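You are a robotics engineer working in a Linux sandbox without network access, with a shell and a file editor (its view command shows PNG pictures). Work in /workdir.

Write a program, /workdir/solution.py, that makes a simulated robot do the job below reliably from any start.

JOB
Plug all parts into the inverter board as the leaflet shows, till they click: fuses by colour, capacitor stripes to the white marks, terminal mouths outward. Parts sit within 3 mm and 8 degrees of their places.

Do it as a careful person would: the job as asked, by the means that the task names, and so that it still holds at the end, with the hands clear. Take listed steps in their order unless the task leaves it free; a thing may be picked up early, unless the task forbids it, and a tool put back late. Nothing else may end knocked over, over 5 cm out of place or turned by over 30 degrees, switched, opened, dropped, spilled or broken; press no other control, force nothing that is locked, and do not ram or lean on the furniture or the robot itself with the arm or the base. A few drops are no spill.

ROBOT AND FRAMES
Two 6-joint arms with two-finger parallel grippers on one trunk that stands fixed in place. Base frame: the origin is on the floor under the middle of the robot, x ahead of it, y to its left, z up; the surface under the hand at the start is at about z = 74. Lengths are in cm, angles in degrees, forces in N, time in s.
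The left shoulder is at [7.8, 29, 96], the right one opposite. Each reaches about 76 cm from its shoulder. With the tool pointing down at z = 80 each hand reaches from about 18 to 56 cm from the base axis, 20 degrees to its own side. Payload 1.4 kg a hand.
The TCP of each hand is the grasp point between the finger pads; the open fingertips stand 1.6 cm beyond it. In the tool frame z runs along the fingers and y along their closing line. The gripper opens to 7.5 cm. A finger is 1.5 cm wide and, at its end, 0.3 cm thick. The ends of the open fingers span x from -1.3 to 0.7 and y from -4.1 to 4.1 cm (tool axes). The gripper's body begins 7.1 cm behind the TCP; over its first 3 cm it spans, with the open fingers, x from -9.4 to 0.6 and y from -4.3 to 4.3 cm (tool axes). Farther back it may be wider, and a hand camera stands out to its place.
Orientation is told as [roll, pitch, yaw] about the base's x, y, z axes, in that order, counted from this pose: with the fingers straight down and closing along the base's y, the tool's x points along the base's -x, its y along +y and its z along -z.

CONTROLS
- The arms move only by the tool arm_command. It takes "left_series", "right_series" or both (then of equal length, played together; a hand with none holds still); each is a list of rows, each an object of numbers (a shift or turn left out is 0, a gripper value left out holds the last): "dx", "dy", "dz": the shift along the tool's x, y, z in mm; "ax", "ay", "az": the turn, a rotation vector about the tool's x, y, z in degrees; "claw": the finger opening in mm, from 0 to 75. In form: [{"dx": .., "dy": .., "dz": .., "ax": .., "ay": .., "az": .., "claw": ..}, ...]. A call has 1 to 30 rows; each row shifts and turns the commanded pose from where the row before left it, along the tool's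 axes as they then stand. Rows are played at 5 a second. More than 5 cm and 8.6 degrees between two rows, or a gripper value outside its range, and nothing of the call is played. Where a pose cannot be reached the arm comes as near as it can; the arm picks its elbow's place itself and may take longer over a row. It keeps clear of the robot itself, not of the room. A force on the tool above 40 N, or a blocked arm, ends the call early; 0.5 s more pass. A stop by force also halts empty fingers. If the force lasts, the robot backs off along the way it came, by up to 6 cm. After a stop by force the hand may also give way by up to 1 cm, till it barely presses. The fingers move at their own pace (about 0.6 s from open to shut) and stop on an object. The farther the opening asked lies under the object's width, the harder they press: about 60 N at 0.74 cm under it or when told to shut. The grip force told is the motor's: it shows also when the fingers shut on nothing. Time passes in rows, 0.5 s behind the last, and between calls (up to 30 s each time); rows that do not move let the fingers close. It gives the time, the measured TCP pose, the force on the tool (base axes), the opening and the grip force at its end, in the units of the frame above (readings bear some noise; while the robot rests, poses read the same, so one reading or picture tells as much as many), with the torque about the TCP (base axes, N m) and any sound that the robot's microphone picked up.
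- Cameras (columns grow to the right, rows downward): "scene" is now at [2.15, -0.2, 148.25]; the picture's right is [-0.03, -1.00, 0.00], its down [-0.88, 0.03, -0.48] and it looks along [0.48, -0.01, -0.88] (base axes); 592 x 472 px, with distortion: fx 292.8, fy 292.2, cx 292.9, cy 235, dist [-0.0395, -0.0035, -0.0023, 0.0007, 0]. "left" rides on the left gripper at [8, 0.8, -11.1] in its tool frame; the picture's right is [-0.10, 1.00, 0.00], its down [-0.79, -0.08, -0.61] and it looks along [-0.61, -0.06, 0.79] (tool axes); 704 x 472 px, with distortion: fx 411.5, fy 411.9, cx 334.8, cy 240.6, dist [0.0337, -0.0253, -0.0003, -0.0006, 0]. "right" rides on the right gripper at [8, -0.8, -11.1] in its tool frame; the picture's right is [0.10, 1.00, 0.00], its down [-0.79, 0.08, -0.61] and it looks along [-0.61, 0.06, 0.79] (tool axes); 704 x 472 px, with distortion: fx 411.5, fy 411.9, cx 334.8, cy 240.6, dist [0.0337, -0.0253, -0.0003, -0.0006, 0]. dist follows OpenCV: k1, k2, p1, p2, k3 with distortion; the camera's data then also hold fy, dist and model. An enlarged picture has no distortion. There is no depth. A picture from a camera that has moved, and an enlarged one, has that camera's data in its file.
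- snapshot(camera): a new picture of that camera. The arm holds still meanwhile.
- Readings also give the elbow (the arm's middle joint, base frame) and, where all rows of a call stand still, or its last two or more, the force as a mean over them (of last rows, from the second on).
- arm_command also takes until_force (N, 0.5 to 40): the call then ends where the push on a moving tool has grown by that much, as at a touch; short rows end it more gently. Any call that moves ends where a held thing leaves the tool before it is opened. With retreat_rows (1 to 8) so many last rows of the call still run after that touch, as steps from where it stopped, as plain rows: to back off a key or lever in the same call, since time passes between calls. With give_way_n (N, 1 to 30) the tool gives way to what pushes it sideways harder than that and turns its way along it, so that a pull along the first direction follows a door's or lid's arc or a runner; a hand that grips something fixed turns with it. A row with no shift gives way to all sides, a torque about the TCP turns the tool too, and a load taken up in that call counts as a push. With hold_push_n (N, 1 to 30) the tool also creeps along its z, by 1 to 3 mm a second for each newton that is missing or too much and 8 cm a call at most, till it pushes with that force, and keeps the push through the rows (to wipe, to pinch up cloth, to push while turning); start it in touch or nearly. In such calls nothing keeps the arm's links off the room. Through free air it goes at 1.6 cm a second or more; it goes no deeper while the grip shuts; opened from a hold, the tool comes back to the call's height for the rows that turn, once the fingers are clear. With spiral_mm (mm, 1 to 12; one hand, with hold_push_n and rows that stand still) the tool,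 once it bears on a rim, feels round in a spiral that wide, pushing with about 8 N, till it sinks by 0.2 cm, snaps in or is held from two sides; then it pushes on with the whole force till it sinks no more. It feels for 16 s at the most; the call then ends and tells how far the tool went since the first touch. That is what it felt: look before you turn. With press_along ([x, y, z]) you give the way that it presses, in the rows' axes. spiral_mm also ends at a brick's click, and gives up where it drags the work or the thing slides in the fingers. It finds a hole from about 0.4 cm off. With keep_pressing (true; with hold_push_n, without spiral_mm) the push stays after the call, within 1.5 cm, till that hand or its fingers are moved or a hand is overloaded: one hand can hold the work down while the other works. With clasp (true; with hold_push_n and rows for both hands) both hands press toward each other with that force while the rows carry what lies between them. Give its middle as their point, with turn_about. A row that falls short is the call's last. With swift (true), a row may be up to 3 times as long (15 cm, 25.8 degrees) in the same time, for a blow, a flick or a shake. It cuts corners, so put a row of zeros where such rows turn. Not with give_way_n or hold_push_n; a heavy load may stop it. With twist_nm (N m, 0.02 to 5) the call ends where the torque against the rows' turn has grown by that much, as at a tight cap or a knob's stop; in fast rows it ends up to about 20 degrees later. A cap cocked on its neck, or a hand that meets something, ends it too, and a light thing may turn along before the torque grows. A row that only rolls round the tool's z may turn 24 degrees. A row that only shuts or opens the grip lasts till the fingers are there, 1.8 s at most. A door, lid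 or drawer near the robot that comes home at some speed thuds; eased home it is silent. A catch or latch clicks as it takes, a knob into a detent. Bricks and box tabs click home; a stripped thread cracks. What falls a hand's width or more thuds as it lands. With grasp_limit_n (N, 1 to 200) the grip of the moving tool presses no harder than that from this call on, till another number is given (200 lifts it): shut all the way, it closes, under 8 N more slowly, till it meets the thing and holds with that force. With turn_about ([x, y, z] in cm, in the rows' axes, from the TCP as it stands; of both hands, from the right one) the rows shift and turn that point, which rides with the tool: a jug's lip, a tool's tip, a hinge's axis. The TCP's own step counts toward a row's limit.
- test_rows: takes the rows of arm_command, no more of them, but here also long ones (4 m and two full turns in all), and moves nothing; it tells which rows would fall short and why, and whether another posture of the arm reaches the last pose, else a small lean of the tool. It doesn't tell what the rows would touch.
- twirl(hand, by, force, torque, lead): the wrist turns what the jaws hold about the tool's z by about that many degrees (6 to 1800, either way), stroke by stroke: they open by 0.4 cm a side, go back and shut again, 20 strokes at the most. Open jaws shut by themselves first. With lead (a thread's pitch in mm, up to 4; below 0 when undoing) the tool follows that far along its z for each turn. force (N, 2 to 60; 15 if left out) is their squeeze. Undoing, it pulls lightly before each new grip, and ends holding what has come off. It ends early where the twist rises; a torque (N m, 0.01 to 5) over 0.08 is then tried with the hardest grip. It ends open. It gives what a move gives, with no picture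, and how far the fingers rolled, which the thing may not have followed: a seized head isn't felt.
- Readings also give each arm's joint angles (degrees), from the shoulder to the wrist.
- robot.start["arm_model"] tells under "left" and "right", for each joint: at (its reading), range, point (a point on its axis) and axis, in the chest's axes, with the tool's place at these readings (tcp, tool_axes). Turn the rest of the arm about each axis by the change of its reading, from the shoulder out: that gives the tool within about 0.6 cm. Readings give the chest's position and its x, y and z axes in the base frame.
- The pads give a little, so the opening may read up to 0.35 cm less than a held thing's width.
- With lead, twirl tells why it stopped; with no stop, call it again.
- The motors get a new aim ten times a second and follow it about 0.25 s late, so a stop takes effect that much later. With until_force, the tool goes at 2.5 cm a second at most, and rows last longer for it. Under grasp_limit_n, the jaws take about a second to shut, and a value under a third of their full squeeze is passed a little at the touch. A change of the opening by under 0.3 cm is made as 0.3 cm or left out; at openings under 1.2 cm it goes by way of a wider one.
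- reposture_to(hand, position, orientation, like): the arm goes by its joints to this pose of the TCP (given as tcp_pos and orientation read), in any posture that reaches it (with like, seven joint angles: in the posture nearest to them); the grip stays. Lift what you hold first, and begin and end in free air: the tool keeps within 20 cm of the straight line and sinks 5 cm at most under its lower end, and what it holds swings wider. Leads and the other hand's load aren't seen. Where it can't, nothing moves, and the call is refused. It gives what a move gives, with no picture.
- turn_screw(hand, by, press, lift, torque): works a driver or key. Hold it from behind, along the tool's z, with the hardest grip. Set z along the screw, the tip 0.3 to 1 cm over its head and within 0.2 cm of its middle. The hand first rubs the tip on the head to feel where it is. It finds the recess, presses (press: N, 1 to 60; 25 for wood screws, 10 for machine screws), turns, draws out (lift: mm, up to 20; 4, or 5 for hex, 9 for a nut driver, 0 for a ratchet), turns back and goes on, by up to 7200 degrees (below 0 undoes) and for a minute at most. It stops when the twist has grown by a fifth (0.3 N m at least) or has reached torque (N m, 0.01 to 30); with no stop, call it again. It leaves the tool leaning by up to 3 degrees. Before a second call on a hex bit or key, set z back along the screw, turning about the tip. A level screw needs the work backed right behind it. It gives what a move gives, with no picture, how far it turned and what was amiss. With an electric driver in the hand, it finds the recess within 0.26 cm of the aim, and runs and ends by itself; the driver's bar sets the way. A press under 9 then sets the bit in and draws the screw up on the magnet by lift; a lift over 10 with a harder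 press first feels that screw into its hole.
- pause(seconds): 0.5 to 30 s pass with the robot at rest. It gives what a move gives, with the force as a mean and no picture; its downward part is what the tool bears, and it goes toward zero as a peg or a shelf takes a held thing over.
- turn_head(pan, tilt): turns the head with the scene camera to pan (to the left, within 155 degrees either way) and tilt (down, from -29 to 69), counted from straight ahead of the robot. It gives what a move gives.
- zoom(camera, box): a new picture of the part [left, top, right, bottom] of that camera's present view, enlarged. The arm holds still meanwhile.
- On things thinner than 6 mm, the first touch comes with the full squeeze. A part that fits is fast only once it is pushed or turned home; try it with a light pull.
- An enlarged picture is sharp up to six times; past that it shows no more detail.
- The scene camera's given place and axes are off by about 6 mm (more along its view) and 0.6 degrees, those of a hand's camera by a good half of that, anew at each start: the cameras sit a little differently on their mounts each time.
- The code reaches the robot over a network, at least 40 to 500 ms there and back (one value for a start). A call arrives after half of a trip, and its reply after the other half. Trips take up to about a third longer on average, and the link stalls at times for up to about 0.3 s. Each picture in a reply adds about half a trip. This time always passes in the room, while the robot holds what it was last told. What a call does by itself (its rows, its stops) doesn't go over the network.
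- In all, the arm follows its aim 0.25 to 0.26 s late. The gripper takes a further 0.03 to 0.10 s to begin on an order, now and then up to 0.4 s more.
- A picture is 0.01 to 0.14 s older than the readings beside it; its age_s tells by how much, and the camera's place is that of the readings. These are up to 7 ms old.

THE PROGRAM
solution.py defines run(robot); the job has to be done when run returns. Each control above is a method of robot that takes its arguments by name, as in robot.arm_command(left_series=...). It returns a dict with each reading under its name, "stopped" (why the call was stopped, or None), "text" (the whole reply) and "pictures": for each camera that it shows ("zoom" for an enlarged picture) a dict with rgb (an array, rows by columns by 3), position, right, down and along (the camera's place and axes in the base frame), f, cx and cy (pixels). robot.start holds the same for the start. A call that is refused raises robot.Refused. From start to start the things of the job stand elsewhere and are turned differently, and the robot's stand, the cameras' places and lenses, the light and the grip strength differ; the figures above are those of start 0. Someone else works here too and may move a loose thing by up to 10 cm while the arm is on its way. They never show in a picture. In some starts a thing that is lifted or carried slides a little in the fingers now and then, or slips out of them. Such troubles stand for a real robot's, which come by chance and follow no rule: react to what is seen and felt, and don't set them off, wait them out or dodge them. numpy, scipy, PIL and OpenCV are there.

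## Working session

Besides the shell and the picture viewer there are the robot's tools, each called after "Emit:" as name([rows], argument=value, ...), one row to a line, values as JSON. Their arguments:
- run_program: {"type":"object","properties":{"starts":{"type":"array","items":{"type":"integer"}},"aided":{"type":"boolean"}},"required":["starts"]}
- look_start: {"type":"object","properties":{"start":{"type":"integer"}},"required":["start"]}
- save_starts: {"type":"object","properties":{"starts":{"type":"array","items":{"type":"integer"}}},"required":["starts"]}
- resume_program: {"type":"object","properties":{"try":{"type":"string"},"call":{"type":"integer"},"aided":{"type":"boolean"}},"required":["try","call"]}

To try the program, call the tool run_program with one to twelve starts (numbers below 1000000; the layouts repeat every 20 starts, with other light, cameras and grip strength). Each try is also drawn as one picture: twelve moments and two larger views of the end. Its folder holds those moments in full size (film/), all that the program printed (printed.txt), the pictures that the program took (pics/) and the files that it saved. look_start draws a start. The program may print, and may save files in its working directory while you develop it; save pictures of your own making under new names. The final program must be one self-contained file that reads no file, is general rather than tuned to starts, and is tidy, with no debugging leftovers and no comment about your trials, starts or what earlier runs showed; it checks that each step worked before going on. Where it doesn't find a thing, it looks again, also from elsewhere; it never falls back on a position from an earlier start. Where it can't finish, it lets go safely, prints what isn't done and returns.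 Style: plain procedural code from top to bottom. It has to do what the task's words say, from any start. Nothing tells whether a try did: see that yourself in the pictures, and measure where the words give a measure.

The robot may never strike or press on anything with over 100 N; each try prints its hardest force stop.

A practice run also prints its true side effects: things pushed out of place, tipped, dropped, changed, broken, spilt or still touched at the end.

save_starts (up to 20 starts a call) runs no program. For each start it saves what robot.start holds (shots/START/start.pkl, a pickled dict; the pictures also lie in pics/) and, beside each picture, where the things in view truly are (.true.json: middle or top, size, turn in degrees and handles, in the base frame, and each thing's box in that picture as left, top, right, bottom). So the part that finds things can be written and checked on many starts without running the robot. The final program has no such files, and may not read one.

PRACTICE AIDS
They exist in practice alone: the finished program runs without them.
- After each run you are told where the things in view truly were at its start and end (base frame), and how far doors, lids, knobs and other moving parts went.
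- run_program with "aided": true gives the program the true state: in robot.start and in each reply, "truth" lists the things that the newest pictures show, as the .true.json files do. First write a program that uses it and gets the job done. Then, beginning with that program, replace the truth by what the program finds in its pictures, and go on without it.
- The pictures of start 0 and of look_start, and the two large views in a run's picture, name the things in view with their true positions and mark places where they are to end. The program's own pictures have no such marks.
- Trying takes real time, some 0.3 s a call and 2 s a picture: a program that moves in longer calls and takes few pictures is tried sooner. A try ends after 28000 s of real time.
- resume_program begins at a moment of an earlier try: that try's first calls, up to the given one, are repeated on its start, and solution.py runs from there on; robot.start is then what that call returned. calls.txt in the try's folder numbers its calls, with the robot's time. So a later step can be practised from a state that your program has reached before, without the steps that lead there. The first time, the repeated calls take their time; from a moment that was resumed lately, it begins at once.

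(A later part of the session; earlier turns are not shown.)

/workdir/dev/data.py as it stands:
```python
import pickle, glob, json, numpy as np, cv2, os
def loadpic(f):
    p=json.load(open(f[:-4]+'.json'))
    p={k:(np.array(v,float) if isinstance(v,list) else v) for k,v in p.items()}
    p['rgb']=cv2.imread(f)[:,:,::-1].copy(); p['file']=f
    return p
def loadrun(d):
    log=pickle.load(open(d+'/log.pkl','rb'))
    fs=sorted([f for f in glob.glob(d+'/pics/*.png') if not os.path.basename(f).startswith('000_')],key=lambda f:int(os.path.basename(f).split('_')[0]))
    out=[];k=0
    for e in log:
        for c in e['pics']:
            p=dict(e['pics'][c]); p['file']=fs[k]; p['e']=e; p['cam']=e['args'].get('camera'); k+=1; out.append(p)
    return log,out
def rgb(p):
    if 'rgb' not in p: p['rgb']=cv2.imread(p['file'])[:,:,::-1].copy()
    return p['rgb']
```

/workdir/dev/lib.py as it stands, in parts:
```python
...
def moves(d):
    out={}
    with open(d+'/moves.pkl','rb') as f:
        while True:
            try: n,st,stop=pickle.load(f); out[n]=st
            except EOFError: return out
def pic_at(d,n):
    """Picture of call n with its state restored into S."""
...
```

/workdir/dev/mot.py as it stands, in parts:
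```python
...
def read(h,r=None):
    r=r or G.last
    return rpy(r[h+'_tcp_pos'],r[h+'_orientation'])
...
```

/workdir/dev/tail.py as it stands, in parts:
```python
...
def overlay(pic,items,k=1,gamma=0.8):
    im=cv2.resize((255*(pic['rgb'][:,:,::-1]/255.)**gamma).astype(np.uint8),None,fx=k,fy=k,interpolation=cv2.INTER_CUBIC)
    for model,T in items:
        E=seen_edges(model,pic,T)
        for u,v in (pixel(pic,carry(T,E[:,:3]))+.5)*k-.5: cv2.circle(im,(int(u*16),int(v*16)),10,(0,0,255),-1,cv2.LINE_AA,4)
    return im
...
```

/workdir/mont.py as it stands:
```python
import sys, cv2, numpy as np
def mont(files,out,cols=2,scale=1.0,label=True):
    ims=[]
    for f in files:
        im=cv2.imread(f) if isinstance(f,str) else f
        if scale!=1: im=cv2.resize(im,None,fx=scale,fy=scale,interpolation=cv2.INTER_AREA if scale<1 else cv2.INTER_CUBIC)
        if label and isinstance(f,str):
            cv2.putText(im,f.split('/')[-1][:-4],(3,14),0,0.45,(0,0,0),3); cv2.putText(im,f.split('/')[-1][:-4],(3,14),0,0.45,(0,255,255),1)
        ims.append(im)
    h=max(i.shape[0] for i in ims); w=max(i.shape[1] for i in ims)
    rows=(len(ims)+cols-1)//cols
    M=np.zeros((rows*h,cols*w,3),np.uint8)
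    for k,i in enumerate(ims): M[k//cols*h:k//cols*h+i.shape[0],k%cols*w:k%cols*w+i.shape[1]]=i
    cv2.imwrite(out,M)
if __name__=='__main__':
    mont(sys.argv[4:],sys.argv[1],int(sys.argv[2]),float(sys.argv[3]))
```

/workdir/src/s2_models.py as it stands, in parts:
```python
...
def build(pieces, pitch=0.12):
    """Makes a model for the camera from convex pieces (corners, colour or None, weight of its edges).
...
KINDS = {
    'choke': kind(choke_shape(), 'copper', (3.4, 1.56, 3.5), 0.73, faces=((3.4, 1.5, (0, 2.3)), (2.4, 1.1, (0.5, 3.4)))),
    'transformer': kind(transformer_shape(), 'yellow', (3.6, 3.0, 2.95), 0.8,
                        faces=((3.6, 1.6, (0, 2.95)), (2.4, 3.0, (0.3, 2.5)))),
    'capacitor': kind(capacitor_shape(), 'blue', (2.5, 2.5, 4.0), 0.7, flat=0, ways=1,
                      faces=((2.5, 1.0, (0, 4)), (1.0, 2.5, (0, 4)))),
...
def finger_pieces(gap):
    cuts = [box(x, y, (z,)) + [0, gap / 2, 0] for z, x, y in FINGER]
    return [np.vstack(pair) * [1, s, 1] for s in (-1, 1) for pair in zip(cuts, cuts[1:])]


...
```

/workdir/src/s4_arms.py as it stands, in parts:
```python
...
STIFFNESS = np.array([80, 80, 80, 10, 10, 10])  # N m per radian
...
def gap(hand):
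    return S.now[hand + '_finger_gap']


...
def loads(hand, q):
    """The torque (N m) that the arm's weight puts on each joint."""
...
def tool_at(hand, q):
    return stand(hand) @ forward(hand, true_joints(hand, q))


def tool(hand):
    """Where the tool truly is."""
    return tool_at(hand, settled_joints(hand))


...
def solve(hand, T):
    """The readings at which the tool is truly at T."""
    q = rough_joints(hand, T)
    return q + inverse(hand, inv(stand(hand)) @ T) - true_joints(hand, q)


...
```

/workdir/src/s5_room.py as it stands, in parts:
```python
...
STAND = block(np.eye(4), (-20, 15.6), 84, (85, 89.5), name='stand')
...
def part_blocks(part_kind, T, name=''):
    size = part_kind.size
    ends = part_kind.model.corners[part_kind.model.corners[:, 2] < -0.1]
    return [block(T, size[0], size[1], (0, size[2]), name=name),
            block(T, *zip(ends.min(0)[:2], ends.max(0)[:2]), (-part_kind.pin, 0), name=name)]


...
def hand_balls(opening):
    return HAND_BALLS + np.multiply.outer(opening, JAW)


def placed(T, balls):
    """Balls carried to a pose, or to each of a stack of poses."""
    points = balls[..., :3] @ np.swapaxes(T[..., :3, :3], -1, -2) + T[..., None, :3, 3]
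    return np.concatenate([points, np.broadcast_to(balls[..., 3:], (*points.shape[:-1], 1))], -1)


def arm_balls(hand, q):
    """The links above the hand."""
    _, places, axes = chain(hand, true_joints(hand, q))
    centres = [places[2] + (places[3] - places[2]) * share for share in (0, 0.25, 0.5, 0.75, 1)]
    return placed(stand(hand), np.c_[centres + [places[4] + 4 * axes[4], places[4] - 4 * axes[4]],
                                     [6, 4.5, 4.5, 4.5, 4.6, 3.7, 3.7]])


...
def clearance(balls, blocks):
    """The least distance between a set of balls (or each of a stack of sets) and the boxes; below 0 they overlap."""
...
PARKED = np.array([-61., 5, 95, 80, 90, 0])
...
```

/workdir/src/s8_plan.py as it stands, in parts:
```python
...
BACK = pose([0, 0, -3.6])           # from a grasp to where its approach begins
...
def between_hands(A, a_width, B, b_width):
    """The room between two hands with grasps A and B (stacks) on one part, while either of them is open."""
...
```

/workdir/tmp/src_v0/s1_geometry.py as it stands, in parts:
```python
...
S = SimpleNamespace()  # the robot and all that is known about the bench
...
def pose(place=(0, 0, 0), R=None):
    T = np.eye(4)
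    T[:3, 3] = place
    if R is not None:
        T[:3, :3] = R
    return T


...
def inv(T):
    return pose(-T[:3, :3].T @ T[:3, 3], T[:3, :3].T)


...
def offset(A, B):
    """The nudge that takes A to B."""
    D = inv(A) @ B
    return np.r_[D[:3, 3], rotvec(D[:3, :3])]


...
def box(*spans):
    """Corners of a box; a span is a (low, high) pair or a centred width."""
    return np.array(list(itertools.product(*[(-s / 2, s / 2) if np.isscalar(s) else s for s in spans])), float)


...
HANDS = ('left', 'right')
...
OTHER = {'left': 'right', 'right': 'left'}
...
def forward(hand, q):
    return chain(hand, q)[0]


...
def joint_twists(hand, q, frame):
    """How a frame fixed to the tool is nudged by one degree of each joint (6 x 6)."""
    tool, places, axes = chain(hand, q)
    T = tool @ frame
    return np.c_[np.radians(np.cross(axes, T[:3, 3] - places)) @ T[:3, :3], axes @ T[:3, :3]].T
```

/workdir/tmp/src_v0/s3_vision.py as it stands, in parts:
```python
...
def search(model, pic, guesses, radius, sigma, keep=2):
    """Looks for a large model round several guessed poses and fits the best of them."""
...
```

```bash
cd /workdir; export OMP_NUM_THREADS=1; cat > tmp/q4.py <<'E'
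exec(open('/workdir/dev/lib.py').read())
ims=[]
for s,n,h in((2,107,'right'),(0,346,'left'),(3,352,'left'),(3,176,'left')):
    d='runs/014_start%d'%s; p=pic_at(d,n); g=OTHER[h]; A,B=tool(g),tool(h)@inv(BACK)
    D=inv(A)@B; print(s,n,'taker in giver frame',D[:3,3],'axes x',D[:3,0],'y',D[:3,1],'z',D[:3,2],gap(g),gap(h))
    print('   room',between_hands(A[None],np.array([gap(g)]),B[None],np.array([gap(h)-1])))
    p['hiders']=[]; M=build([(x,None,1) for x in finger_pieces(gap(g))+[box((-9.4, 1.1), 11, (-10.3, -6.8))]])
    ims.append(overlay(p,[(M,A)]))
cv2.imwrite('tmp/m.png',np.vstack([np.hstack(ims[:2]),np.hstack(ims[2:])]))
E
rm -f tmp/m.png; python3 tmp/q4.py; grep -h -A3 "taker sees" runs/014_start*/out.txt | grep -E "taker|close_in|taken" | grep -B3 -E "taken" | cut -c1-140 | awk '/taken/{print prev " || " $0} {prev=$0}' | cut -c1-170
```

```text
2 107 taker in giver frame [ 0.78 -0.55  1.47] axes x [-0.01 -1.    0.02] y [0.01 0.02 1.  ] z [-1.    0.01  0.01] 3.26 2.1
   room [0.37]
0 346 taker in giver frame [0.01 0.7  1.43] axes x [-0.17  0.98  0.05] y [-0.18  0.02 -0.98] z [-0.97 -0.18  0.17] 4.32 2.2
   room [0.4]
3 352 taker in giver frame [-2.59 -0.51  2.29] axes x [ 0.18 -0.98  0.01] y [-0.16 -0.04 -0.99] z [ 0.97  0.18 -0.17] 2.32 3.62
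   room [0.15]
3 176 taker in giver frame [1.16 0.47 0.97] axes x [-0.  1.  0.] y [ 0.  0. -1.] z [-1. -0. -0.] 3.28 2.05
   room [0.51]
[113 279s]   close_in [0.61 -1.23 -.39 1.84 1.56 -.53] F=[-5  8  5] || [113 279s]   taken 2.05 of 1.10 F=[-5  8  5]
[212 538s]   close_in [0.08 -.17 -.16 .03 .12 -.14] F=[ 0  1 -4] || [213 539s]   taken 2.92 of 3.00 F=[-2  2 -1]
[287 724s]   close_in [-.20 .04 .09 -.22 -.42 .30] F=[ 8 -1 -1] || [288 726s]   taken 2.30 of 2.50 F=[ 7 -1  0]
[316 799s]   close_in [0.23 .08 -.10 -.06 .27 -.10] F=[ 0  1 -4] || [317 801s]   taken 2.30 of 2.40 F=[ 0  2 -1]
[349 878s]   close_in [0.25 .02 -.14 -.04 .75 -.23] F=[-3  7  3] || [350 880s]   taken 0.00 of 1.16 F=[-4  3  3]
[371 937s]   close_in [0.14 -.08 -.08 .14 .68 -.04] F=[-2  2  2] || [372 938s]   taken 1.12 of 1.16 F=[-2  4  4]
[403 1034s]   close_in [0.16 .20 -.01 -.23 .53 .17] F=[-1  1 -4] || [404 1035s]   taken 1.12 of 1.16 F=[ 2  1 -1]
[88 208s]   close_in [0.12 .83 -.27 -1.28 .26 1.63] F=[-3 -8  6] || [88 208s]   taken 2.07 of 1.10 F=[-3 -8  6]
[227 578s]   close_in [0.07 .15 .01 -.16 -.04 -.06] F=[-2  3  1] || [228 580s]   taken 2.94 of 3.00 F=[-1  2  2]
[86 199s]   close_in [0.10 -.22 -.21 .57 .25 .17] F=[-5 -7  6] || [87 201s]   taken 0.00 of 1.10 F=[-4 -5  6]
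[110 259s]   close_in [0.20 .53 -.35 -1.15 .53 .12] F=[-6 -9  4] || [110 259s]   taken 2.08 of 1.10 F=[-6 -9  4]
[159 368s]   close_in [0.13 .62 -.32 -1.30 .63 .26] F=[-6 -9  4] || [159 368s]   taken 2.08 of 1.10 F=[-6 -9  4]
[182 421s]   close_in [0.11 .57 -.18 -1.04 .18 .40] F=[-6 -9  4] || [182 421s]   taken 2.08 of 1.10 F=[-6 -9  4]
[204 471s]   close_in [-.00 .92 -.34 -1.90 .19 .27] F=[-6 -9  3] || [204 471s]   taken 2.08 of 1.10 F=[-6 -9  3]
[226 522s]   close_in [0.21 .82 -.18 -1.42 .62 .27] F=[-5 -6  4] || [226 522s]   taken 2.08 of 1.10 F=[-5 -6  4]
[249 583s]   close_in [0.35 .26 -.28 -.55 1.09 .08] F=[-4 -6  4] || [250 584s]   taken 1.53 of 3.00 F=[-4 -5  3]
[272 641s]   close_in [0.04 .68 -.09 -1.26 .29 .03] F=[-4 -6  3] || [272 641s]   taken 4.01 of 3.00 F=[-4 -6  3]
[295 700s]   close_in [0.01 .44 -.12 -.64 .37 -.06] F=[-6 -4  4] || [296 702s]   taken 1.52 of 3.00 F=[-5 -4  3]
[319 759s]   close_in [0.17 .37 -.13 -.61 .31 .40] F=[-6 -5  4] || [320 760s]   taken 1.52 of 3.00 F=[-5 -4  2]
[343 817s]   close_in [0.07 -.14 -.15 -.04 .05 .18] F=[-4 -4  0] || [344 819s]   taken 2.93 of 3.00 F=[-4 -3  2]
[178 449s]   close_in [0.18 -.38 -.17 .55 .49 -.27] F=[-3  6  2] || [179 450s]   taken 0.00 of 1.10 F=[-3  5  2]
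[278 757s]   close_in [0.08 -.04 .06 .05 .11 -.10] F=[-2  3  3] || [279 759s]   taken 2.92 of 3.00 F=[-2  4  3]
[355 948s]   close_in [0.30 -.56 -.48 .49 .49 -.66] F=[-3  7  1] || [355 948s]   taken 3.61 of 2.50 F=[-3  7  1]
[383 1067s]   close_in [0.11 .17 -.17 -.21 .54 .05] F=[-5  5  2] || [384 1068s]   taken 2.35 of 2.50 F=[-4  5  4]
```

View /workdir/tmp/m.png

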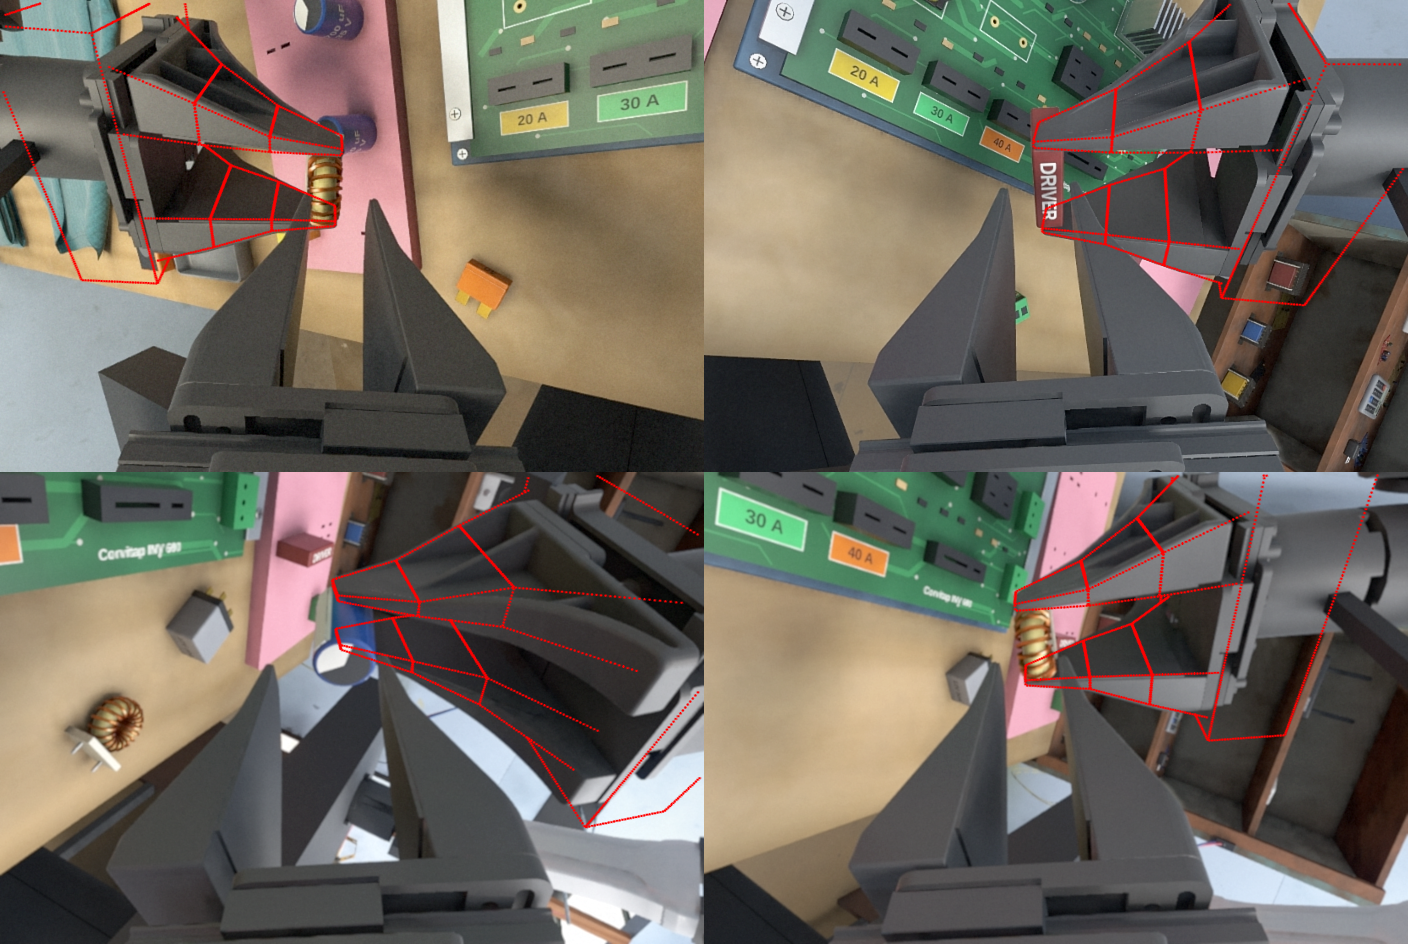

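```bash
cd /workdir; export OMP_NUM_THREADS=1; cat > tmp/q5.py <<'E'
exec(open('/workdir/dev/lib.py').read())
import re
for s in range(4):
    d='runs/014_start%d'%s; M=moves(d); L=open(d+'/out.txt').read().split('\n')
    for i,l in enumerate(L):
        if 'taker sees' in l:
            n=int(l[1:].split()[0]); t=pickle.load(open(d+'/p%04d.pkl'%n,'rb')); h=t[0]['camera']; g=OTHER[h]
            cs=sorted(glob.glob(d+'/c0*.pkl')); S.correction=pickle.load(open(cs[0],'rb'))['correction']
            e=[int(x[1:].split()[0]) for x in L[i+1:i+5] if 'close_in' in x][0]; tk=[x for x in L[i+1:i+6] if 'taken' in x][0].split()[3:6]
            part=[q for q in t[2] if q[2]==g][0]; A0=t[1][g][0]; A=tool_at(g,M[e][g][0]); B=tool_at(h,M[e][h][0]); D=inv(A)@B; D0=inv(A0)@t[1][h][0]@inv(BACK)
            k=KINDS[part[0]]; ga,gb=t[1][g][1],t[1][h][1]
            print(s,n,part[0][:5],' '.join(tk),'gaps',ga,gb,'plan',D0[:3,3].round(1),'z',D0[:3,2].round(1),'y',D0[:3,1].round(1),'| end',D[:3,3].round(1),'giver moved',offset(A0,A)[:3].round(1),'| room %.2f'%between_hands(A[None],np.array([ga-1]),B[None],np.array([gb-1]))[0],'part %.2f'%clearance(placed(D,hand_balls(gb)),part_blocks(k,part[3])))
E
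python3 tmp/q5.py
```

```text
0 111 choke 2.05 of 1.10 gaps 3.24 2.05 plan [1.1 0.8 1.4] z [-1.  0.  0.] y [-0.  0. -1.] | end [2.9 0.8 1.9] giver moved [-1.3  0.1  0.3] | room 0.64 part -0.42
0 209 trans 2.92 of 3.00 gaps 3.53 3.96 plan [0.6 0.9 1.6] z [-1.   0.  -0.2] y [ 0.2  0.  -1. ] | end [0.7 0.8 2. ] giver moved [-0.1  0.  -0.1] | room -0.17 part -0.35
0 285 capac 2.30 of 2.50 gaps 2.34 3.6 plan [-3.3  0.4  1.7] z [ 0.9 -0.3 -0.1] y [0.2 0.2 1. ] | end [-3.4  0.8  1.6] giver moved [ 0.1 -0.1 -0.1] | room 0.29 part 0.27
0 313 heat  2.30 of 2.40 gaps 4.5 3.46 plan [0.4 1.  1.2] z [-0.8 -0.5 -0.3] y [ 0.3  0.  -0.9] | end [0.1 0.8 1.2] giver moved [ 0.1 -0.   0.1] | room 0.11 part -0.03
0 346 drive 0.00 of 1.16 gaps 4.32 2.2 plan [0.  0.7 1.4] z [-1.  -0.2  0.2] y [-0.2  0.  -1. ] | end [2.  0.7 1.4] giver moved [-1.3 -0.2 -0.4] | room 0.45 part 0.01
0 369 drive 1.12 of 1.16 gaps 4.28 2.2 plan [0.7 0.4 1. ] z [-1.  -0.2  0. ] y [-0.  0. -1.] | end [0.8 0.2 1.4] giver moved [-0.   0.  -0.2] | room 0.21 part 0.07
0 400 drive 1.12 of 1.16 gaps 1.08 2.2 plan [2.7 0.1 0.8] z [-1.   0.  -0.2] y [ 0.  1. -0.] | end [2.7 0.4 1.3] giver moved [-0.1 -0.  -0.1] | room 0.60 part 0.06
1 85 choke 2.07 of 1.10 gaps 3.29 2.07 plan [-1.5  0.5  2.5] z [ 0.9 -0.3 -0.3] y [ 0.3 -0.   0.9] | end [-3.5  1.   3.3] giver moved [ 1.7 -0.3 -0.8] | room 0.99 part -0.48
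1 224 trans 2.94 of 3.00 gaps 3.53 3.97 plan [1.  0.4 0.9] z [-1. -0.  0.] y [-0.  0. -1.] | end [1.4 0.3 1. ] giver moved [-0.1  0.1 -0.1] | room 0.15 part 0.18
1 372 capac 3.53 of 2.50 gaps 2.32 3.53 plan [ 1.6 -1.   0.1] z [-0.7  0.6  0.4] y [ 0.2 -0.4  0.9] | end [ 1.8 -1.4  1.2] giver moved [-0.1  0.  -0.1] | room -0.13 part -0.24
1 425 capac 2.36 of 2.50 gaps 2.36 3.4 plan [0.8 0.2 1.6] z [-0.9  0.1 -0.3] y [-0.3  0.1  0.9] | end [ 1.2 -0.4  1.3] giver moved [ 0.1 -0.   0. ] | room -0.14 part 0.36
2 83 choke 0.00 of 1.10 gaps 3.27 2.08 plan [-2.3  0.6  1.4] z [ 1.  0. -0.] y [ 0. -0.  1.] | end [-4.3  0.5  1.3] giver moved [ 1.5  0.1 -0.7] | room 0.74 part -0.14
2 107 choke 2.08 of 1.10 gaps 3.26 2.1 plan [ 0.8 -0.5  1.5] z [-1.  0.  0.] y [0. 0. 1.] | end [ 3.5 -0.5  1.2] giver moved [-2.  -0.2  0.1] | room 1.13 part -0.01
2 156 choke 2.08 of 1.10 gaps 3.27 2.1 plan [ 1.  -0.5  1.7] z [-1.  0.  0.] y [0. 0. 1.] | end [ 3.6 -0.6  1.5] giver moved [-2.  -0.2  0.1] | room 1.20 part 0.01
2 179 choke 2.08 of 1.10 gaps 3.26 2.1 plan [ 1.2 -0.7  1.6] z [-1. -0.  0.] y [0. 0. 1.] | end [ 3.3 -0.7  1.5] giver moved [-1.7 -0.1  0.1] | room 0.99 part -0.07
2 201 choke 2.08 of 1.10 gaps 3.26 2.1 plan [ 1.3 -0.5  1.8] z [-1.  0.  0.] y [0. 0. 1.] | end [ 3.2 -0.6  1.7] giver moved [-1.6 -0.2  0.1] | room 0.92 part -0.14
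2 223 choke 2.08 of 1.10 gaps 3.26 2.1 plan [ 1.2 -0.7  1.3] z [-1. -0. -0.] y [-0.  0.  1.] | end [ 3.3 -0.4  1.8] giver moved [-2.1 -0.2 -0. ] | room 1.00 part -0.09
2 246 trans 1.53 of 3.00 gaps 3.54 4.0 plan [ 1.2 -0.6  1.1] z [-1. -0. -0.] y [-0.  0.  1.] | end [ 2.7 -0.3  1.6] giver moved [-1.3 -0.4 -0.7] | room 0.44 part -0.31
2 269 trans 4.01 of 3.00 gaps 3.53 4.03 plan [ 1.6 -0.4  1.2] z [-1. -0.  0.] y [0. 0. 1.] | end [ 3.  -0.2  1.8] giver moved [-1.5 -0.2 -0.3] | room 0.77 part -0.39
2 292 trans 1.52 of 3.00 gaps 3.52 4.03 plan [ 1.6 -0.5  1.4] z [-1. -0. -0.] y [-0.  0.  1.] | end [ 2.9 -0.3  1.8] giver moved [-1.4 -0.2 -0.3] | room 0.65 part -0.13
2 316 trans 1.52 of 3.00 gaps 3.52 4.01 plan [ 1.5 -0.4  1.3] z [-1.  0. -0.] y [-0.  0.  1.] | end [ 3.  -0.3  1.5] giver moved [-1.5 -0.1 -0.3] | room 0.69 part 0.02
2 341 trans 2.93 of 3.00 gaps 3.52 4.01 plan [ 1.3 -0.5  1.7] z [-1.  0.  0.] y [0. 0. 1.] | end [ 1.4 -0.5  1. ] giver moved [-0.  -0.  -0.1] | room 0.02 part 0.29
3 176 choke 0.00 of 1.10 gaps 3.28 2.05 plan [1.2 0.5 1. ] z [-1. -0. -0.] y [ 0.  0. -1.] | end [3.2 0.3 1.3] giver moved [-1.9  0.2 -0. ] | room 0.96 part -0.19
3 276 trans 2.92 of 3.00 gaps 3.54 4.0 plan [1.3 0.6 1. ] z [-1. -0.  0.] y [-0.  0. -1.] | end [0.9 0.5 0.6] giver moved [ 0.1 -0.   0.1] | room 0.01 part 0.30
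3 352 capac 3.61 of 2.50 gaps 2.32 3.62 plan [-2.6 -0.5  2.3] z [ 1.   0.2 -0.2] y [-0.2 -0.  -1. ] | end [-4.5 -0.7  2.9] giver moved [ 1.5  0.1 -0.7] | room 1.38 part -0.37
3 380 capac 2.35 of 2.50 gaps 2.33 3.62 plan [ 1.3 -0.3  1.5] z [-1.   0.2 -0.2] y [-0.2 -0.1  1. ] | end [ 1.8 -1.1  1.4] giver moved [-0.3  0.2 -0.2] | room -0.14 part -0.16
```

```bash
cd /workdir; export OMP_NUM_THREADS=1; cat > tmp/q6.py <<'E'
exec(open('/workdir/dev/lib.py').read())
rows=[]
for s in range(4):
    d='runs/014_start%d'%s; M=moves(d); L=open(d+'/out.txt').read().split('\n')
    bad=set()
    for l in L:
        if any(k in l for k in('LAND','PRESS')): n=int(l[1:].split()[0]); bad|={n-1}
        if any(k in l for k in('close_in','gripped','taken')): n=int(l[1:].split()[0]); bad|={n}
    ns=sorted(M)
    for h in HANDS:
        prev=None
        for a,b in zip(ns,ns[1:]):
            q0,a0=M[a][h][:2]; q,aim=M[b][h][:2]
            if abs(aim-a0).max()<1e-6 or b in bad or abs(q-PARKED).max()<6 or (b+1) in M and abs(M[b+1][h][1]-aim).max()>20: continue
            rows.append(np.r_[s,h=='left',b,q,q-q0,aim-q,loads(h,q),a0-q0])
R=np.array(rows); print(len(R)); pickle.dump(R,open('tmp/lag.pkl','wb'))
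for j in range(6):
    q,dq,lag,ld=R[:,3+j],R[:,9+j],R[:,15+j],R[:,21+j]; m=(abs(dq)>.8)&(abs(lag)<3)&(np.sign(dq)==np.sign(lag))
    w=np.sign(lag); print('joint',j+1,'n',m.sum(),'of',(abs(dq)>.8).sum(),'load range',np.percentile(ld,[5,95]))
    for nm,mm in(('short',m&(abs(R[:,9:15]).max(1)<15)),('long',m&(abs(R[:,9:15]).max(1)>=15))):
        X=np.c_[w,w*abs(ld),np.ones(len(w)),ld][mm]; c=np.linalg.lstsq(X,lag[mm],rcond=1e-4)[0]; r=lag[mm]-X@c
        g=(R[mm,0]*2+R[mm,1])*2+(w[mm]>0); r0=lag[mm]-np.array([np.median(lag[mm][g==k]) for k in g]); r2=r-np.array([np.median(r[g==k]) for k in g])
        print('   ',nm,mm.sum(),'coef',c,'sd: per-arm const %.2f, model %.2f, model+arm %.2f (mad %.2f)'%(r0.std(),r.std(),r2.std(),1.48*np.median(abs(r2))))
E
python3 tmp/q6.py
```

```text
574
joint 1 n 244 of 290 load range [0. 0.]
    short 57 coef [0.47 0.   0.21 0.  ] sd: per-arm const 0.26, model 0.31, model+arm 0.26 (mad 0.09)
    long 187 coef [0.34 0.   0.08 0.  ] sd: per-arm const 0.23, model 0.26, model+arm 0.23 (mad 0.14)
joint 2 n 432 of 463 load range [ 5.8  13.23]
    short 227 coef [ 0.8   0.05  0.13 -0.03] sd: per-arm const 0.37, model 0.39, model+arm 0.34 (mad 0.23)
    long 205 coef [ 0.38  0.09 -0.1  -0.02] sd: per-arm const 0.39, model 0.37, model+arm 0.36 (mad 0.23)
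joint 3 n 416 of 478 load range [3.75 5.66]
    short 209 coef [-0.47  0.31  0.95 -0.23] sd: per-arm const 0.44, model 0.50, model+arm 0.44 (mad 0.29)
    long 207 coef [ 0.29  0.13  0.64 -0.15] sd: per-arm const 0.48, model 0.48, model+arm 0.47 (mad 0.37)
joint 4 n 427 of 482 load range [-0.35  1.21]
    short 228 coef [ 0.88  0.31 -0.17  0.3 ] sd: per-arm const 0.43, model 0.46, model+arm 0.43 (mad 0.37)
    long 199 coef [ 0.68  0.13 -0.12 -0.16] sd: per-arm const 0.38, model 0.38, model+arm 0.36 (mad 0.33)
joint 5 n 261 of 265 load range [-0.16  0.4 ]
    short 49 coef [ 0.56  1.    0.1  -0.98] sd: per-arm const 0.21, model 0.20, model+arm 0.14 (mad 0.12)
    long 212 coef [ 0.54  1.2   0.03 -0.71] sd: per-arm const 0.32, model 0.24, model+arm 0.22 (mad 0.19)
joint 6 n 283 of 293 load range [-0.02  0.05]
    short 59 coef [0.62 0.46 0.03 1.58] sd: per-arm const 0.24, model 0.26, model+arm 0.24 (mad 0.13)
    long 224 coef [ 0.65 -0.93  0.05 -2.73] sd: per-arm const 0.20, model 0.22, model+arm 0.20 (mad 0.16)
```

```bash
cd /workdir; export OMP_NUM_THREADS=1; cat > tmp/q7.py <<'E'
exec(open('/workdir/dev/lib.py').read())
for s,h,a,b in((0,'left',64,80),(1,'right',310,345),(2,'right',106,111)):
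    M=moves('runs/014_start%d'%s); print(s,h); last=None
    for n in range(a,b):
        if n in M:
            q,aim,g,F=M[n][h]
            if last is not None and abs(aim-last).max()<1e-6: continue
            last=aim
            T=forward(h,q); J=joint_twists(h,q,inv(T)@pose(T[:3,3])); J=np.r_[np.degrees(J[:3])/100,J[3:]]
            W=np.linalg.solve(J.T,-STIFFNESS*np.radians(aim-q)); print('  ',n,q.round(1),'aim-q',(aim-q).round(2),'read',F,'pred',W[:3].round(1))
E
python3 tmp/q7.py | head -40; sed -n '/^\[30[0-9] /,/^\[313 /p' runs/014_start1/out.txt | cut -c1-200
```

```text
0 left
   64 [  23.1   65.4   43.6   67.8   88.6 -105. ] aim-q [-0.01  1.31  0.61 -0.5  -0.46 -0.65] read [0.6, -0.5, 2.1] pred [-0.6 -0.   3.8]
   66 [  23.4   68.3   39.4   70.8   89.6 -105.5] aim-q [ 0.6   0.95 -0.15  0.07  0.82 -0.75] read [-10.7, 5.1, -0.8] pred [-13.6   7.4   0.2]
   67 [  23.5   69.6   45.1   63.6   89.9 -105.7] aim-q [ 0.49  1.45  0.66 -0.54  0.58 -0.58] read [-2.2, 1.3, 1.9] pred [-0.2  1.3  4.2]
   68 [  23.4   70.2   43.7   63.9   89.6 -105.6] aim-q [ 0.17  0.82  0.6  -0.15 -0.67 -0.12] read [-5.0, 2.1, 1.9] pred [ 4.  -1.3  2.7]
   70 [  23.4   68.2   40.7   68.9   89.7 -105.6] aim-q [ 0.07 -1.29 -2.15  1.67 -0.21  0.01] read [0.1, 0.9, -2.2] pred [-33.6  14.7  -9.8]
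   72 [  23.3   67.4   35.1   75.    89.7 -105.7] aim-q [ 0.09 -0.93 -0.07  0.09 -0.01  0.07] read [-3.1, 1.9, -1.1] pred [10.7 -4.3 -0.2]
   73 [  24.4   68.1   41.2   70.    89.7 -104.9] aim-q [ 0.41 -1.62  1.87 -1.07 -0.1   0.71] read [7.1, -2.0, 0.1] pred [ 57.1 -24.4   5.1]
   75 [  25.1   67.7   39.7   71.1   90.3 -104.4] aim-q [ 0.43 -1.3   0.34 -0.09  0.73  0.44] read [-2.8, 2.9, -1.2] pred [22.1 -8.9  0.4]
   76 [  25.    69.4   45.3   64.2   90.2 -104.9] aim-q [ 0.11  1.22  1.01 -0.8   0.06 -0.35] read [0.8, 0.9, 1.2] pred [ 8.1 -3.6  4.5]
   77 [  24.9   69.4   45.7   63.9   90.2 -104.8] aim-q [ 0.15  1.21  0.59 -0.51  0.08  0.77] read [-3.6, 2.4, 2.2] pred [0.6 0.5 3.6]
   79 [  24.9   68.4   42.6   68.8   90.2 -104.8] aim-q [ 0.04 -2.19 -0.79  0.52 -0.01  0.11] read [-0.9, 0.0, -3.2] pred [ 5.4 -2.4 -5.6]
1 right
   310 [ 22.2  29.2 109.2  45.3  84.4  53.9] aim-q [1.24 0.42 0.41 0.57 0.7  0.92] read [-5.3, -2.7, 0.6] pred [ 2.8 -4.6  1.7]
   311 [ 23.2  33.4 112.4  38.1  84.1  54.6] aim-q [ 1.36  0.06  2.4  -1.36 -0.72  0.98] read [0.3, -0.4, 2.2] pred [18.4  0.9  3.6]
   312 [ 23.3  33.2 112.6  37.4  84.2  54.9] aim-q [ 1.22 -1.83  2.23 -0.61 -0.12  0.67] read [4.3, 0.4, -0.7] pred [23.6  3.9 -3.8]
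   314 [ 21.6  30.2 108.1  44.6  84.2  53.8] aim-q [ 0.34 -2.35  0.44  1.1   0.05 -0.48] read [-0.7, 1.0, -2.9] pred [12.6  3.6 -6.9]
   316 [ 18.9  35.3 104.   51.6  77.   49.6] aim-q [ 0.48  0.38  0.47  0.52 -0.62 -0.65] read [-5.6, -0.9, 0.3] pred [ 2.1 -1.   1.5]
   318 [ 19.8  37.5 100.8  53.1  76.5  42.4] aim-q [ 1.07  0.25  0.86  0.37 -0.66 -0.78] read [-4.6, -2.3, 1.1] pred [ 6.4 -1.8  1.8]
   319 [ 21.3  40.2 104.8  45.5  76.3  44.4] aim-q [ 1.1   0.33  2.2  -1.01 -0.82  0.38] read [0.9, -0.5, 2.5] pred [16.6  0.8  3.3]
   321 [ 18.7  38.  100.   52.4  76.6  42.6] aim-q [ 0.46 -2.07  0.13  1.22  0.9  -0.47] read [-0.5, 0.8, -2.9] pred [ 9.6  1.4 -6.7]
   323 [ 21.8  31.4 106.8  45.4  82.9  46.3] aim-q [ 1.06 -2.24  1.9  -0.68  0.84  0.5 ] read [6.1, 1.5, -1.6] pred [23.9  4.2 -3. ]
   325 [ 23.8  31.4 106.8  45.5  85.1  42.6] aim-q [ 1.2  -2.18  1.09 -0.15  0.59 -0.56] read [2.1, 0.7, -2.8] pred [17.9  2.8 -4.6]
   326 [ 24.5  34.5 109.1  38.7  84.8  43.7] aim-q [ 1.18  0.54  2.09 -1.29 -0.71  0.66] read [0.6, 0.1, 1.3] pred [14.4  0.8  5. ]
   328 [ 23.   31.5 105.   45.5  84.9  42.9] aim-q [ 0.23 -2.23  0.45  1.09 -0.13 -0.59] read [0.2, 0.0, -2.4] pred [12.1  4.3 -6.2]
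   330 [18.  47.4 87.4 64.7 74.1 34.4] aim-q [ 0.25  0.55  1.04  0.34 -0.7  -0.62] read [-6.7, -1.1, 0.5] pred [6.5 1.1 2.5]
   332 [19.4 47.9 86.7 65.6 75.9 36.7] aim-q [1.   0.26 1.72 0.17 0.54 0.72] read [-4.2, -1.6, 1.6] pred [14.8  0.8  2.4]
   333 [20.5 49.5 91.9 58.6 75.1 37.7] aim-q [ 1.2   0.18  2.45 -1.73 -0.64  0.96] read [-0.6, -1.3, 2.6] pred [21.9  1.9  2.3]
   334 [20.8 49.4 91.7 58.7 75.2 38. ] aim-q [ 0.95 -1.47  2.62 -1.81 -0.03  0.65] read [2.8, -0.7, -1.2] pred [29.7  5.7 -2.9]
   336 [18.4 49.1 84.5 65.9 75.8 36.5] aim-q [ 0.31 -2.32  0.81  0.99  0.64 -0.58] read [-0.8, 1.3, -3.1] pred [17.8  4.4 -6.1]
   338 [ 29.5  23.6 114.6  38.4  93.6  49.7] aim-q [ 1.35 -2.08  1.93 -0.75  0.78  0.8 ] read [5.1, 1.5, -0.9] pred [22.3  6.1 -1.7]
   340 [ 30.4  26.7 110.1  42.5  93.5  44.5] aim-q [ 1.21  0.13  0.7   0.18  0.12 -0.36] read [-4.3, -3.7, 0.7] pred [ 6.  -1.8  1.7]
   341 [ 29.   30.9 112.2  35.4  93.6  44.6] aim-q [ 0.58  0.19  2.36 -1.16  0.61 -0.09] read [0.9, 0.2, 2.5] pred [15.1  6.1  4.7]
   343 [ 29.2  27.9 108.2  41.8  93.6  45. ] aim-q [ 1.13 -2.69  0.89  1.2  -0.    0.81] read [0.5, -0.5, -3.3] pred [17.9  4.8 -6.5]
2 right
   106 [ 60.1   8.7 133.6  -7.9  93.5 -98.6] aim-q [ 0.5   0.5   0.91 -1.    0.74 -0.73] read [2.0, 0.7, 3.1] pred [3.3 1.5 5. ]
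   108 [ 60.7   8.1 133.6  -7.7  94.5 -99.2] aim-q [ 0.45 -1.31  0.96 -1.23  0.5  -0.74] read [3.9, 3.1, -0.8] pred [ 7.4  9.5 -1.5]
   109 [ 59.5  16.  131.  -12.3  94.3 -99.8] aim-q [-0.31  2.02 -1.78 -2.02 -1.35 -0.75] read [-8.0, -7.9, 5.0] pred [-11.5 -15.4   6.3]
   110 [ 59.6  16.2 130.8 -12.3  94.3 -99.8] aim-q [ 0.07  1.8  -1.54 -2.01 -1.38 -0.75] read [-5.5, -9.0, 4.4] pred [ -8.9 -14.2   5.9]
[300 742s]   text: stops so far: 1, the hardest at 40 N
[300 742s]   gripped 2.30 of 2.50
[301 744s]   text: stops so far: 1, the hardest at 40 N
[302 744s]   held capacitor gap 2.30 1.05 [-.08 -.00 .02 .44 .28 -.87] rival 1.05 [-.01 -.00 -.01 -.01 .01 .01]
[302 744s] OPTIONS capacitor left direct 12.07 handover None limit 12.07
[302 744s]   lay at [31 -13 77] up [1.00 .00 .00] lean 26.13
[303 779s]   text: stops so far: 1, the hardest at 40 N
[304 781s]   text: stops so far: 1, the hardest at 40 N
[305 783s]   text: stops so far: 1, the hardest at 40 N
[306 785s]   text: stops so far: 1, the hardest at 40 N
[306 785s] FETCH capacitor right cost 4.73 at [31 -13 77] lean 10.00 w 2.50
[307 796s]   text: stops so far: 1, the hardest at 40 N
[308 801s]   text: stops so far: 1, the hardest at 40 N
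[309 801s]   examine capacitor 1.03 [-.02 .47 -.18 .41 -1.21 2.15]
[310 804s]   text: stops so far: 1, the hardest at 40 N
[311 807s]   text: stops so far: 1, the hardest at 40 N
[311 807s]   close_in [-.73 .53 -.35 -.47 -.30 .34] F=[0 0 2]
[312 809s]   text: stops so far: 1, the hardest at 40 N
[312 809s]   close_in [-.83 .75 -.32 -.95 -.80 .44] F=[ 4  0 -1]
[312 809s]   gripped 4.05 of 2.50
[313 810s]   text: stops so far: 1, the hardest at 40 N
```

```bash
cd /workdir; export OMP_NUM_THREADS=1; sed -n '/^\[7[0-9] /,/^\[88 /p' runs/014_start3/out.txt | grep -v found | cut -c1-250; sed -n '/^\[18[4-9] /,/^\[250 /p' runs/014_start3/out.txt | grep -v "found [^t]" | cut -c1-200 | head -20; cat > tmp/q8.py <<'E'
exec(open('/workdir/dev/lib.py').read())
d='runs/014_start3'; M=moves(d); S.correction=pickle.load(open(sorted(glob.glob(d+'/c0*.pkl'))[0],'rb'))['correction']
for n in (82,84,87,88,92,94):
  if n in M:
    q,aim,g,F=M[n]['right']
    for x in(q,aim):
        T=tool_at('right',x); A=arm_balls('right',x); H=placed(T,hand_balls(g))
        print(n,x.round(),T[:3,3].round(1),'z',T[:3,2].round(2),'x',T[:3,0].round(2),[round(float(clearance(b[None],[STAND])),1) for b in A],'hand',[round(float(clearance(b[None],[STAND])),1) for b in H[-5:]],round(float(clearance(H[:-5],[STAND])),1))
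E
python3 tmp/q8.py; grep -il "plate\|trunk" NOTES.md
```

```text
[71 187s]   close_in [0.20 .01 -.05 -.31 .29 .09] F=[0 0 2]
[72 189s]   gripped 3.28 of 3.40
[74 191s]   held choke gap 3.28 0.70 [0.00 -.05 .05 .00 .07 .05] rival 0.70 [-.00 -.04 -.04 .48 .03 .01]
[74 191s] OPTIONS choke right direct 12.05 handover 2.65 limit 12.05
[76 198s]   held choke gap 3.28 0.53 [0.00 -.01 -.01 .01 -.06 -.04] rival 0.52 [-.01 -.04 -.05 .86 .00 .00]
[76 198s]   lay at [26 -3.60 75] up [0.00 1.00 .00] lean 0.25
[80 216s] FETCH choke right cost 2.56 at [26 -3.60 75] lean 0.00 w 3.40
[82 218s]   examine choke 0.94 [-.11 .02 -.03 .75 .09 1.47]
[84 223s]   text: right hand out of reach, approached as far as the arm can: row 1 (row 1: the arm would meet the robot's body; short by 1.4 cm and 2.0 degrees)
[84 223s]   close_in [0.10 -.02 -3.62 -.05 .19 .01] F=[ 3  4 -1]
[84 223s]   gripped 4.87 of 3.40
[86 226s] TROUBLE the grip on the choke missed
[87 228s] FETCH choke right cost 3.16 at [26 -3.63 75] lean 1.65 w 3.40
[88 231s] TROUBLE the right arm did not arrive
[187 475s] FETCH transformer right cost 22.77 at [74 -25 75] lean 48.00 w 4.52
[189 481s]   examine transformer 0.79 [-.54 .07 .44 .33 -2.25 -.23]
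[189 481s] TROUBLE no transformer is within reach
[214 490s]   found terminal 1.09 [29 -28 76] up [0.01 -.01 1.00] yaw -85
[214 490s]   found terminal 1.05 [43 -26 76] up [0.01 .01 1.00] yaw -85
[214 490s]   found transformer 1.02 [74 -25 75] up [-.00 1.00 -.01] yaw -170
[214 490s]   survey done; missing set()
[214 490s] FETCH transformer right cost 22.77 at [74 -25 75] lean 48.00 w 4.52
[216 555s]   examine transformer 0.49 [2.54 .04 2.49 -.20 -84 1.27]
[216 555s] TROUBLE the transformer is not where it was
[241 564s]   found terminal 1.09 [29 -28 76] up [0.01 -.01 1.00] yaw -85
[241 564s]   found terminal 1.05 [43 -26 76] up [0.01 .01 1.00] yaw -85
[241 564s]   found transformer 1.05 [70 -24 75] up [-.01 1.00 -.00] yaw -180
[241 564s]   survey done; missing set()
[241 564s] FETCH transformer right cost 22.33 at [70 -24 75] lean 48.00 w 4.71
[243 638s]   examine transformer 0.78 [-.71 .02 .05 -.65 2.49 -.30]
[245 644s]   close_in [0.20 .09 -.11 .18 .23 .08] F=[-12   0   2]
[246 646s]   gripped 4.54 of 4.71
[248 648s]   held transformer gap 4.54 0.40 [0.00 .04 -.00 -.09 -.01 .21] rival 0.46 [0.10 -.47 -.03 .14 .03 24]
[248 648s]   lay at [41 -20 77] up [0.00 1.00 .00] lean 47.76
84 [ 59.  26. 117.  35.  87. -58.] [26.3 -3.7 79.5] z [ 0.02  0.02 -1.  ] x [ 0.5  -0.87 -0.01] [24.0, 21.5, 17.7, 14.3, 11.6, 5.3, 8.6] hand [4.9, 6.2, 9.9, 11.4, 11.7] 1.2
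84 [ 60.  33. 119.  27.  86. -57.] [25.4 -3.8 75. ] z [-0.01  0.01 -1.  ] x [ 0.5  -0.87 -0.01] [22.4, 19.2, 14.8, 10.8, 7.6, 2.5, 6.3] hand [3.9, 3.6, 9.1, 10.6, 11.0] 0.8
88 [ 60.  20. 113.  43.  88. -57.] [26.2 -2.7 84. ] z [ 0.04  0.05 -1.  ] x [ 0.49 -0.87 -0.03] [25.0, 23.4, 20.4, 17.7, 15.5, 8.7, 11.4] hand [6.9, 9.3, 11.3, 12.6, 12.5] 2.0
88 [ 61.  28. 116.  34.  87. -56.] [25.2 -3.1 78.4] z [ 0.01  0.01 -1.  ] x [ 0.5  -0.87 -0.01] [23.5, 20.8, 16.9, 13.2, 10.2, 4.0, 7.1] hand [3.7, 4.8, 8.8, 10.3, 10.7] 0.2
94 [ 61.  27. 115.  30.  86. -56.] [26.6 -1.  79.3] z [ 0.04  0.11 -0.99] x [ 0.49 -0.87 -0.07] [23.8, 21.3, 17.5, 14.1, 11.3, 5.0, 8.6] hand [4.9, 6.1, 9.8, 11.2, 11.5] 1.3
94 [ 61.  34. 117.  27.  88. -58.] [25.5 -3.2 74.8] z [ 0.01  0.   -1.  ] x [ 0.52 -0.86  0.  ] [22.1, 18.9, 14.5, 10.5, 7.3, 2.2, 5.9] hand [3.8, 3.4, 9.0, 10.6, 11.1] 0.9
```

View /workdir/runs/014_start3/film.png

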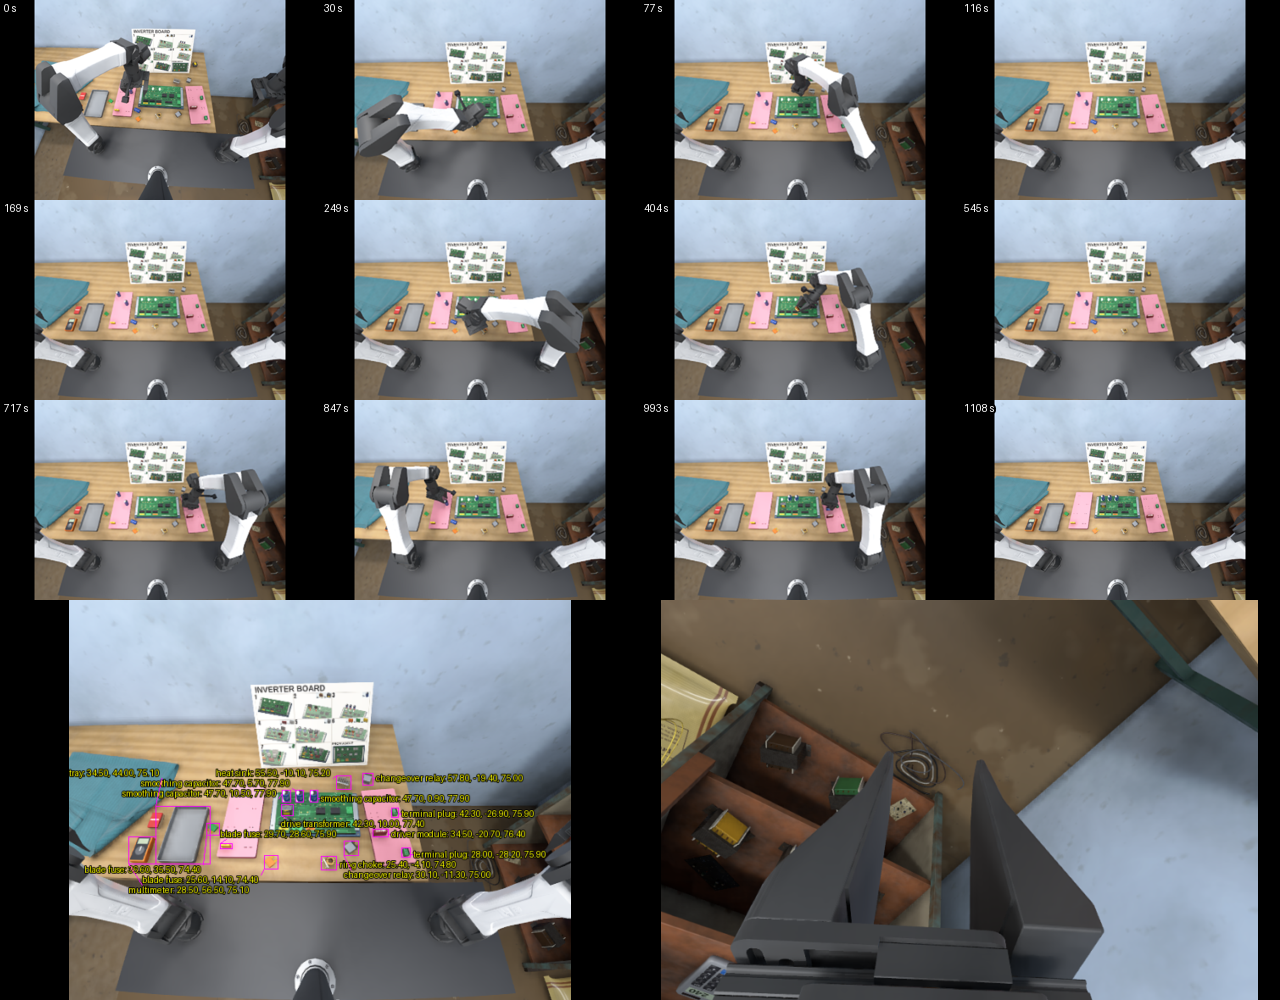

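```bash
cd /workdir; export OMP_NUM_THREADS=1; cat > tmp/q9.py <<'E'
import glob,re,collections,numpy as np
D=collections.defaultdict(list)
for f in sorted(glob.glob('runs/014_start*/out.txt')):
    for l in open(f):
        m=re.search(r'^\[(\d+) .*held (.*) gap \S+ (\S+) \[(.*)\] rival (\S+) \[(.*)\]',l)
        if m:
            a,b=float(m[3]),float(m[5]); D[m[2]].append(a); r=np.array(m[6].split(),float)
            if b>a+.07 and m[2]!='choke': print(f[5:15],l.strip()[:170])
for k,v in D.items(): print(k,len(v),np.percentile(v,[0,10,50,90]).round(2))
E
python3 tmp/q9.py; R=runs/014_start0; rm -f tmp/m.png; python3 mont.py tmp/m.png 4 0.9 $R/o0323* $R/o0325* $R/o0327* $R/o0270* $R/o0378* $R/o0412* $R/o0221* runs/014_start3/o0216*
```

```text
014_start0 [206 523s]   held transformer gap 3.53 0.63 [-.02 -.03 -.02 .26 .28 .19] rival 0.93 [0.01 -.09 -.04 4.14 -.05 .03]
014_start0 [376 945s]   held driver gap 1.12 0.45 [-.03 -.04 .02 .05 .19 .23] rival 0.75 [-.56 .00 -.01 .17 15 -.37]
014_start0 [378 950s]   held driver gap 1.12 0.37 [0.02 -.02 -.01 -.27 -.03 -.02] rival 0.55 [-1.10 .05 -.20 -42 .05 -175]
014_start1 [432 1167s]   held capacitor gap 2.36 0.70 [-.02 .06 .01 .51 .48 -1.37] rival 0.80 [0.00 .00 .01 .20 .04 -30]
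014_start3 [348 928s]   held capacitor gap 2.32 0.69 [0.00 -.00 .06 -.63 -.34 -.51] rival 0.91 [-.09 -.00 .06 -.44 .77 -58]
014_start3 [376 1048s]   held capacitor gap 2.33 0.76 [-.00 -.05 .02 -.91 .24 -2.21] rival 0.87 [0.01 -.06 .01 -.39 -1.47 -121]
014_start3 [388 1076s]   held capacitor gap 2.35 0.54 [0.03 -.01 -.03 -.12 .23 -3.48] rival 0.67 [-.27 .19 -.18 .51 1.87 -1.05]
choke 61 [0.32 0.46 0.58 0.73]
transformer 42 [0.4  0.62 0.74 1.  ]
capacitor 74 [0.54 0.69 0.88 0.98]
heat sink 7 [0.74 0.74 0.77 0.86]
driver 14 [0.37 0.48 0.67 0.92]
```

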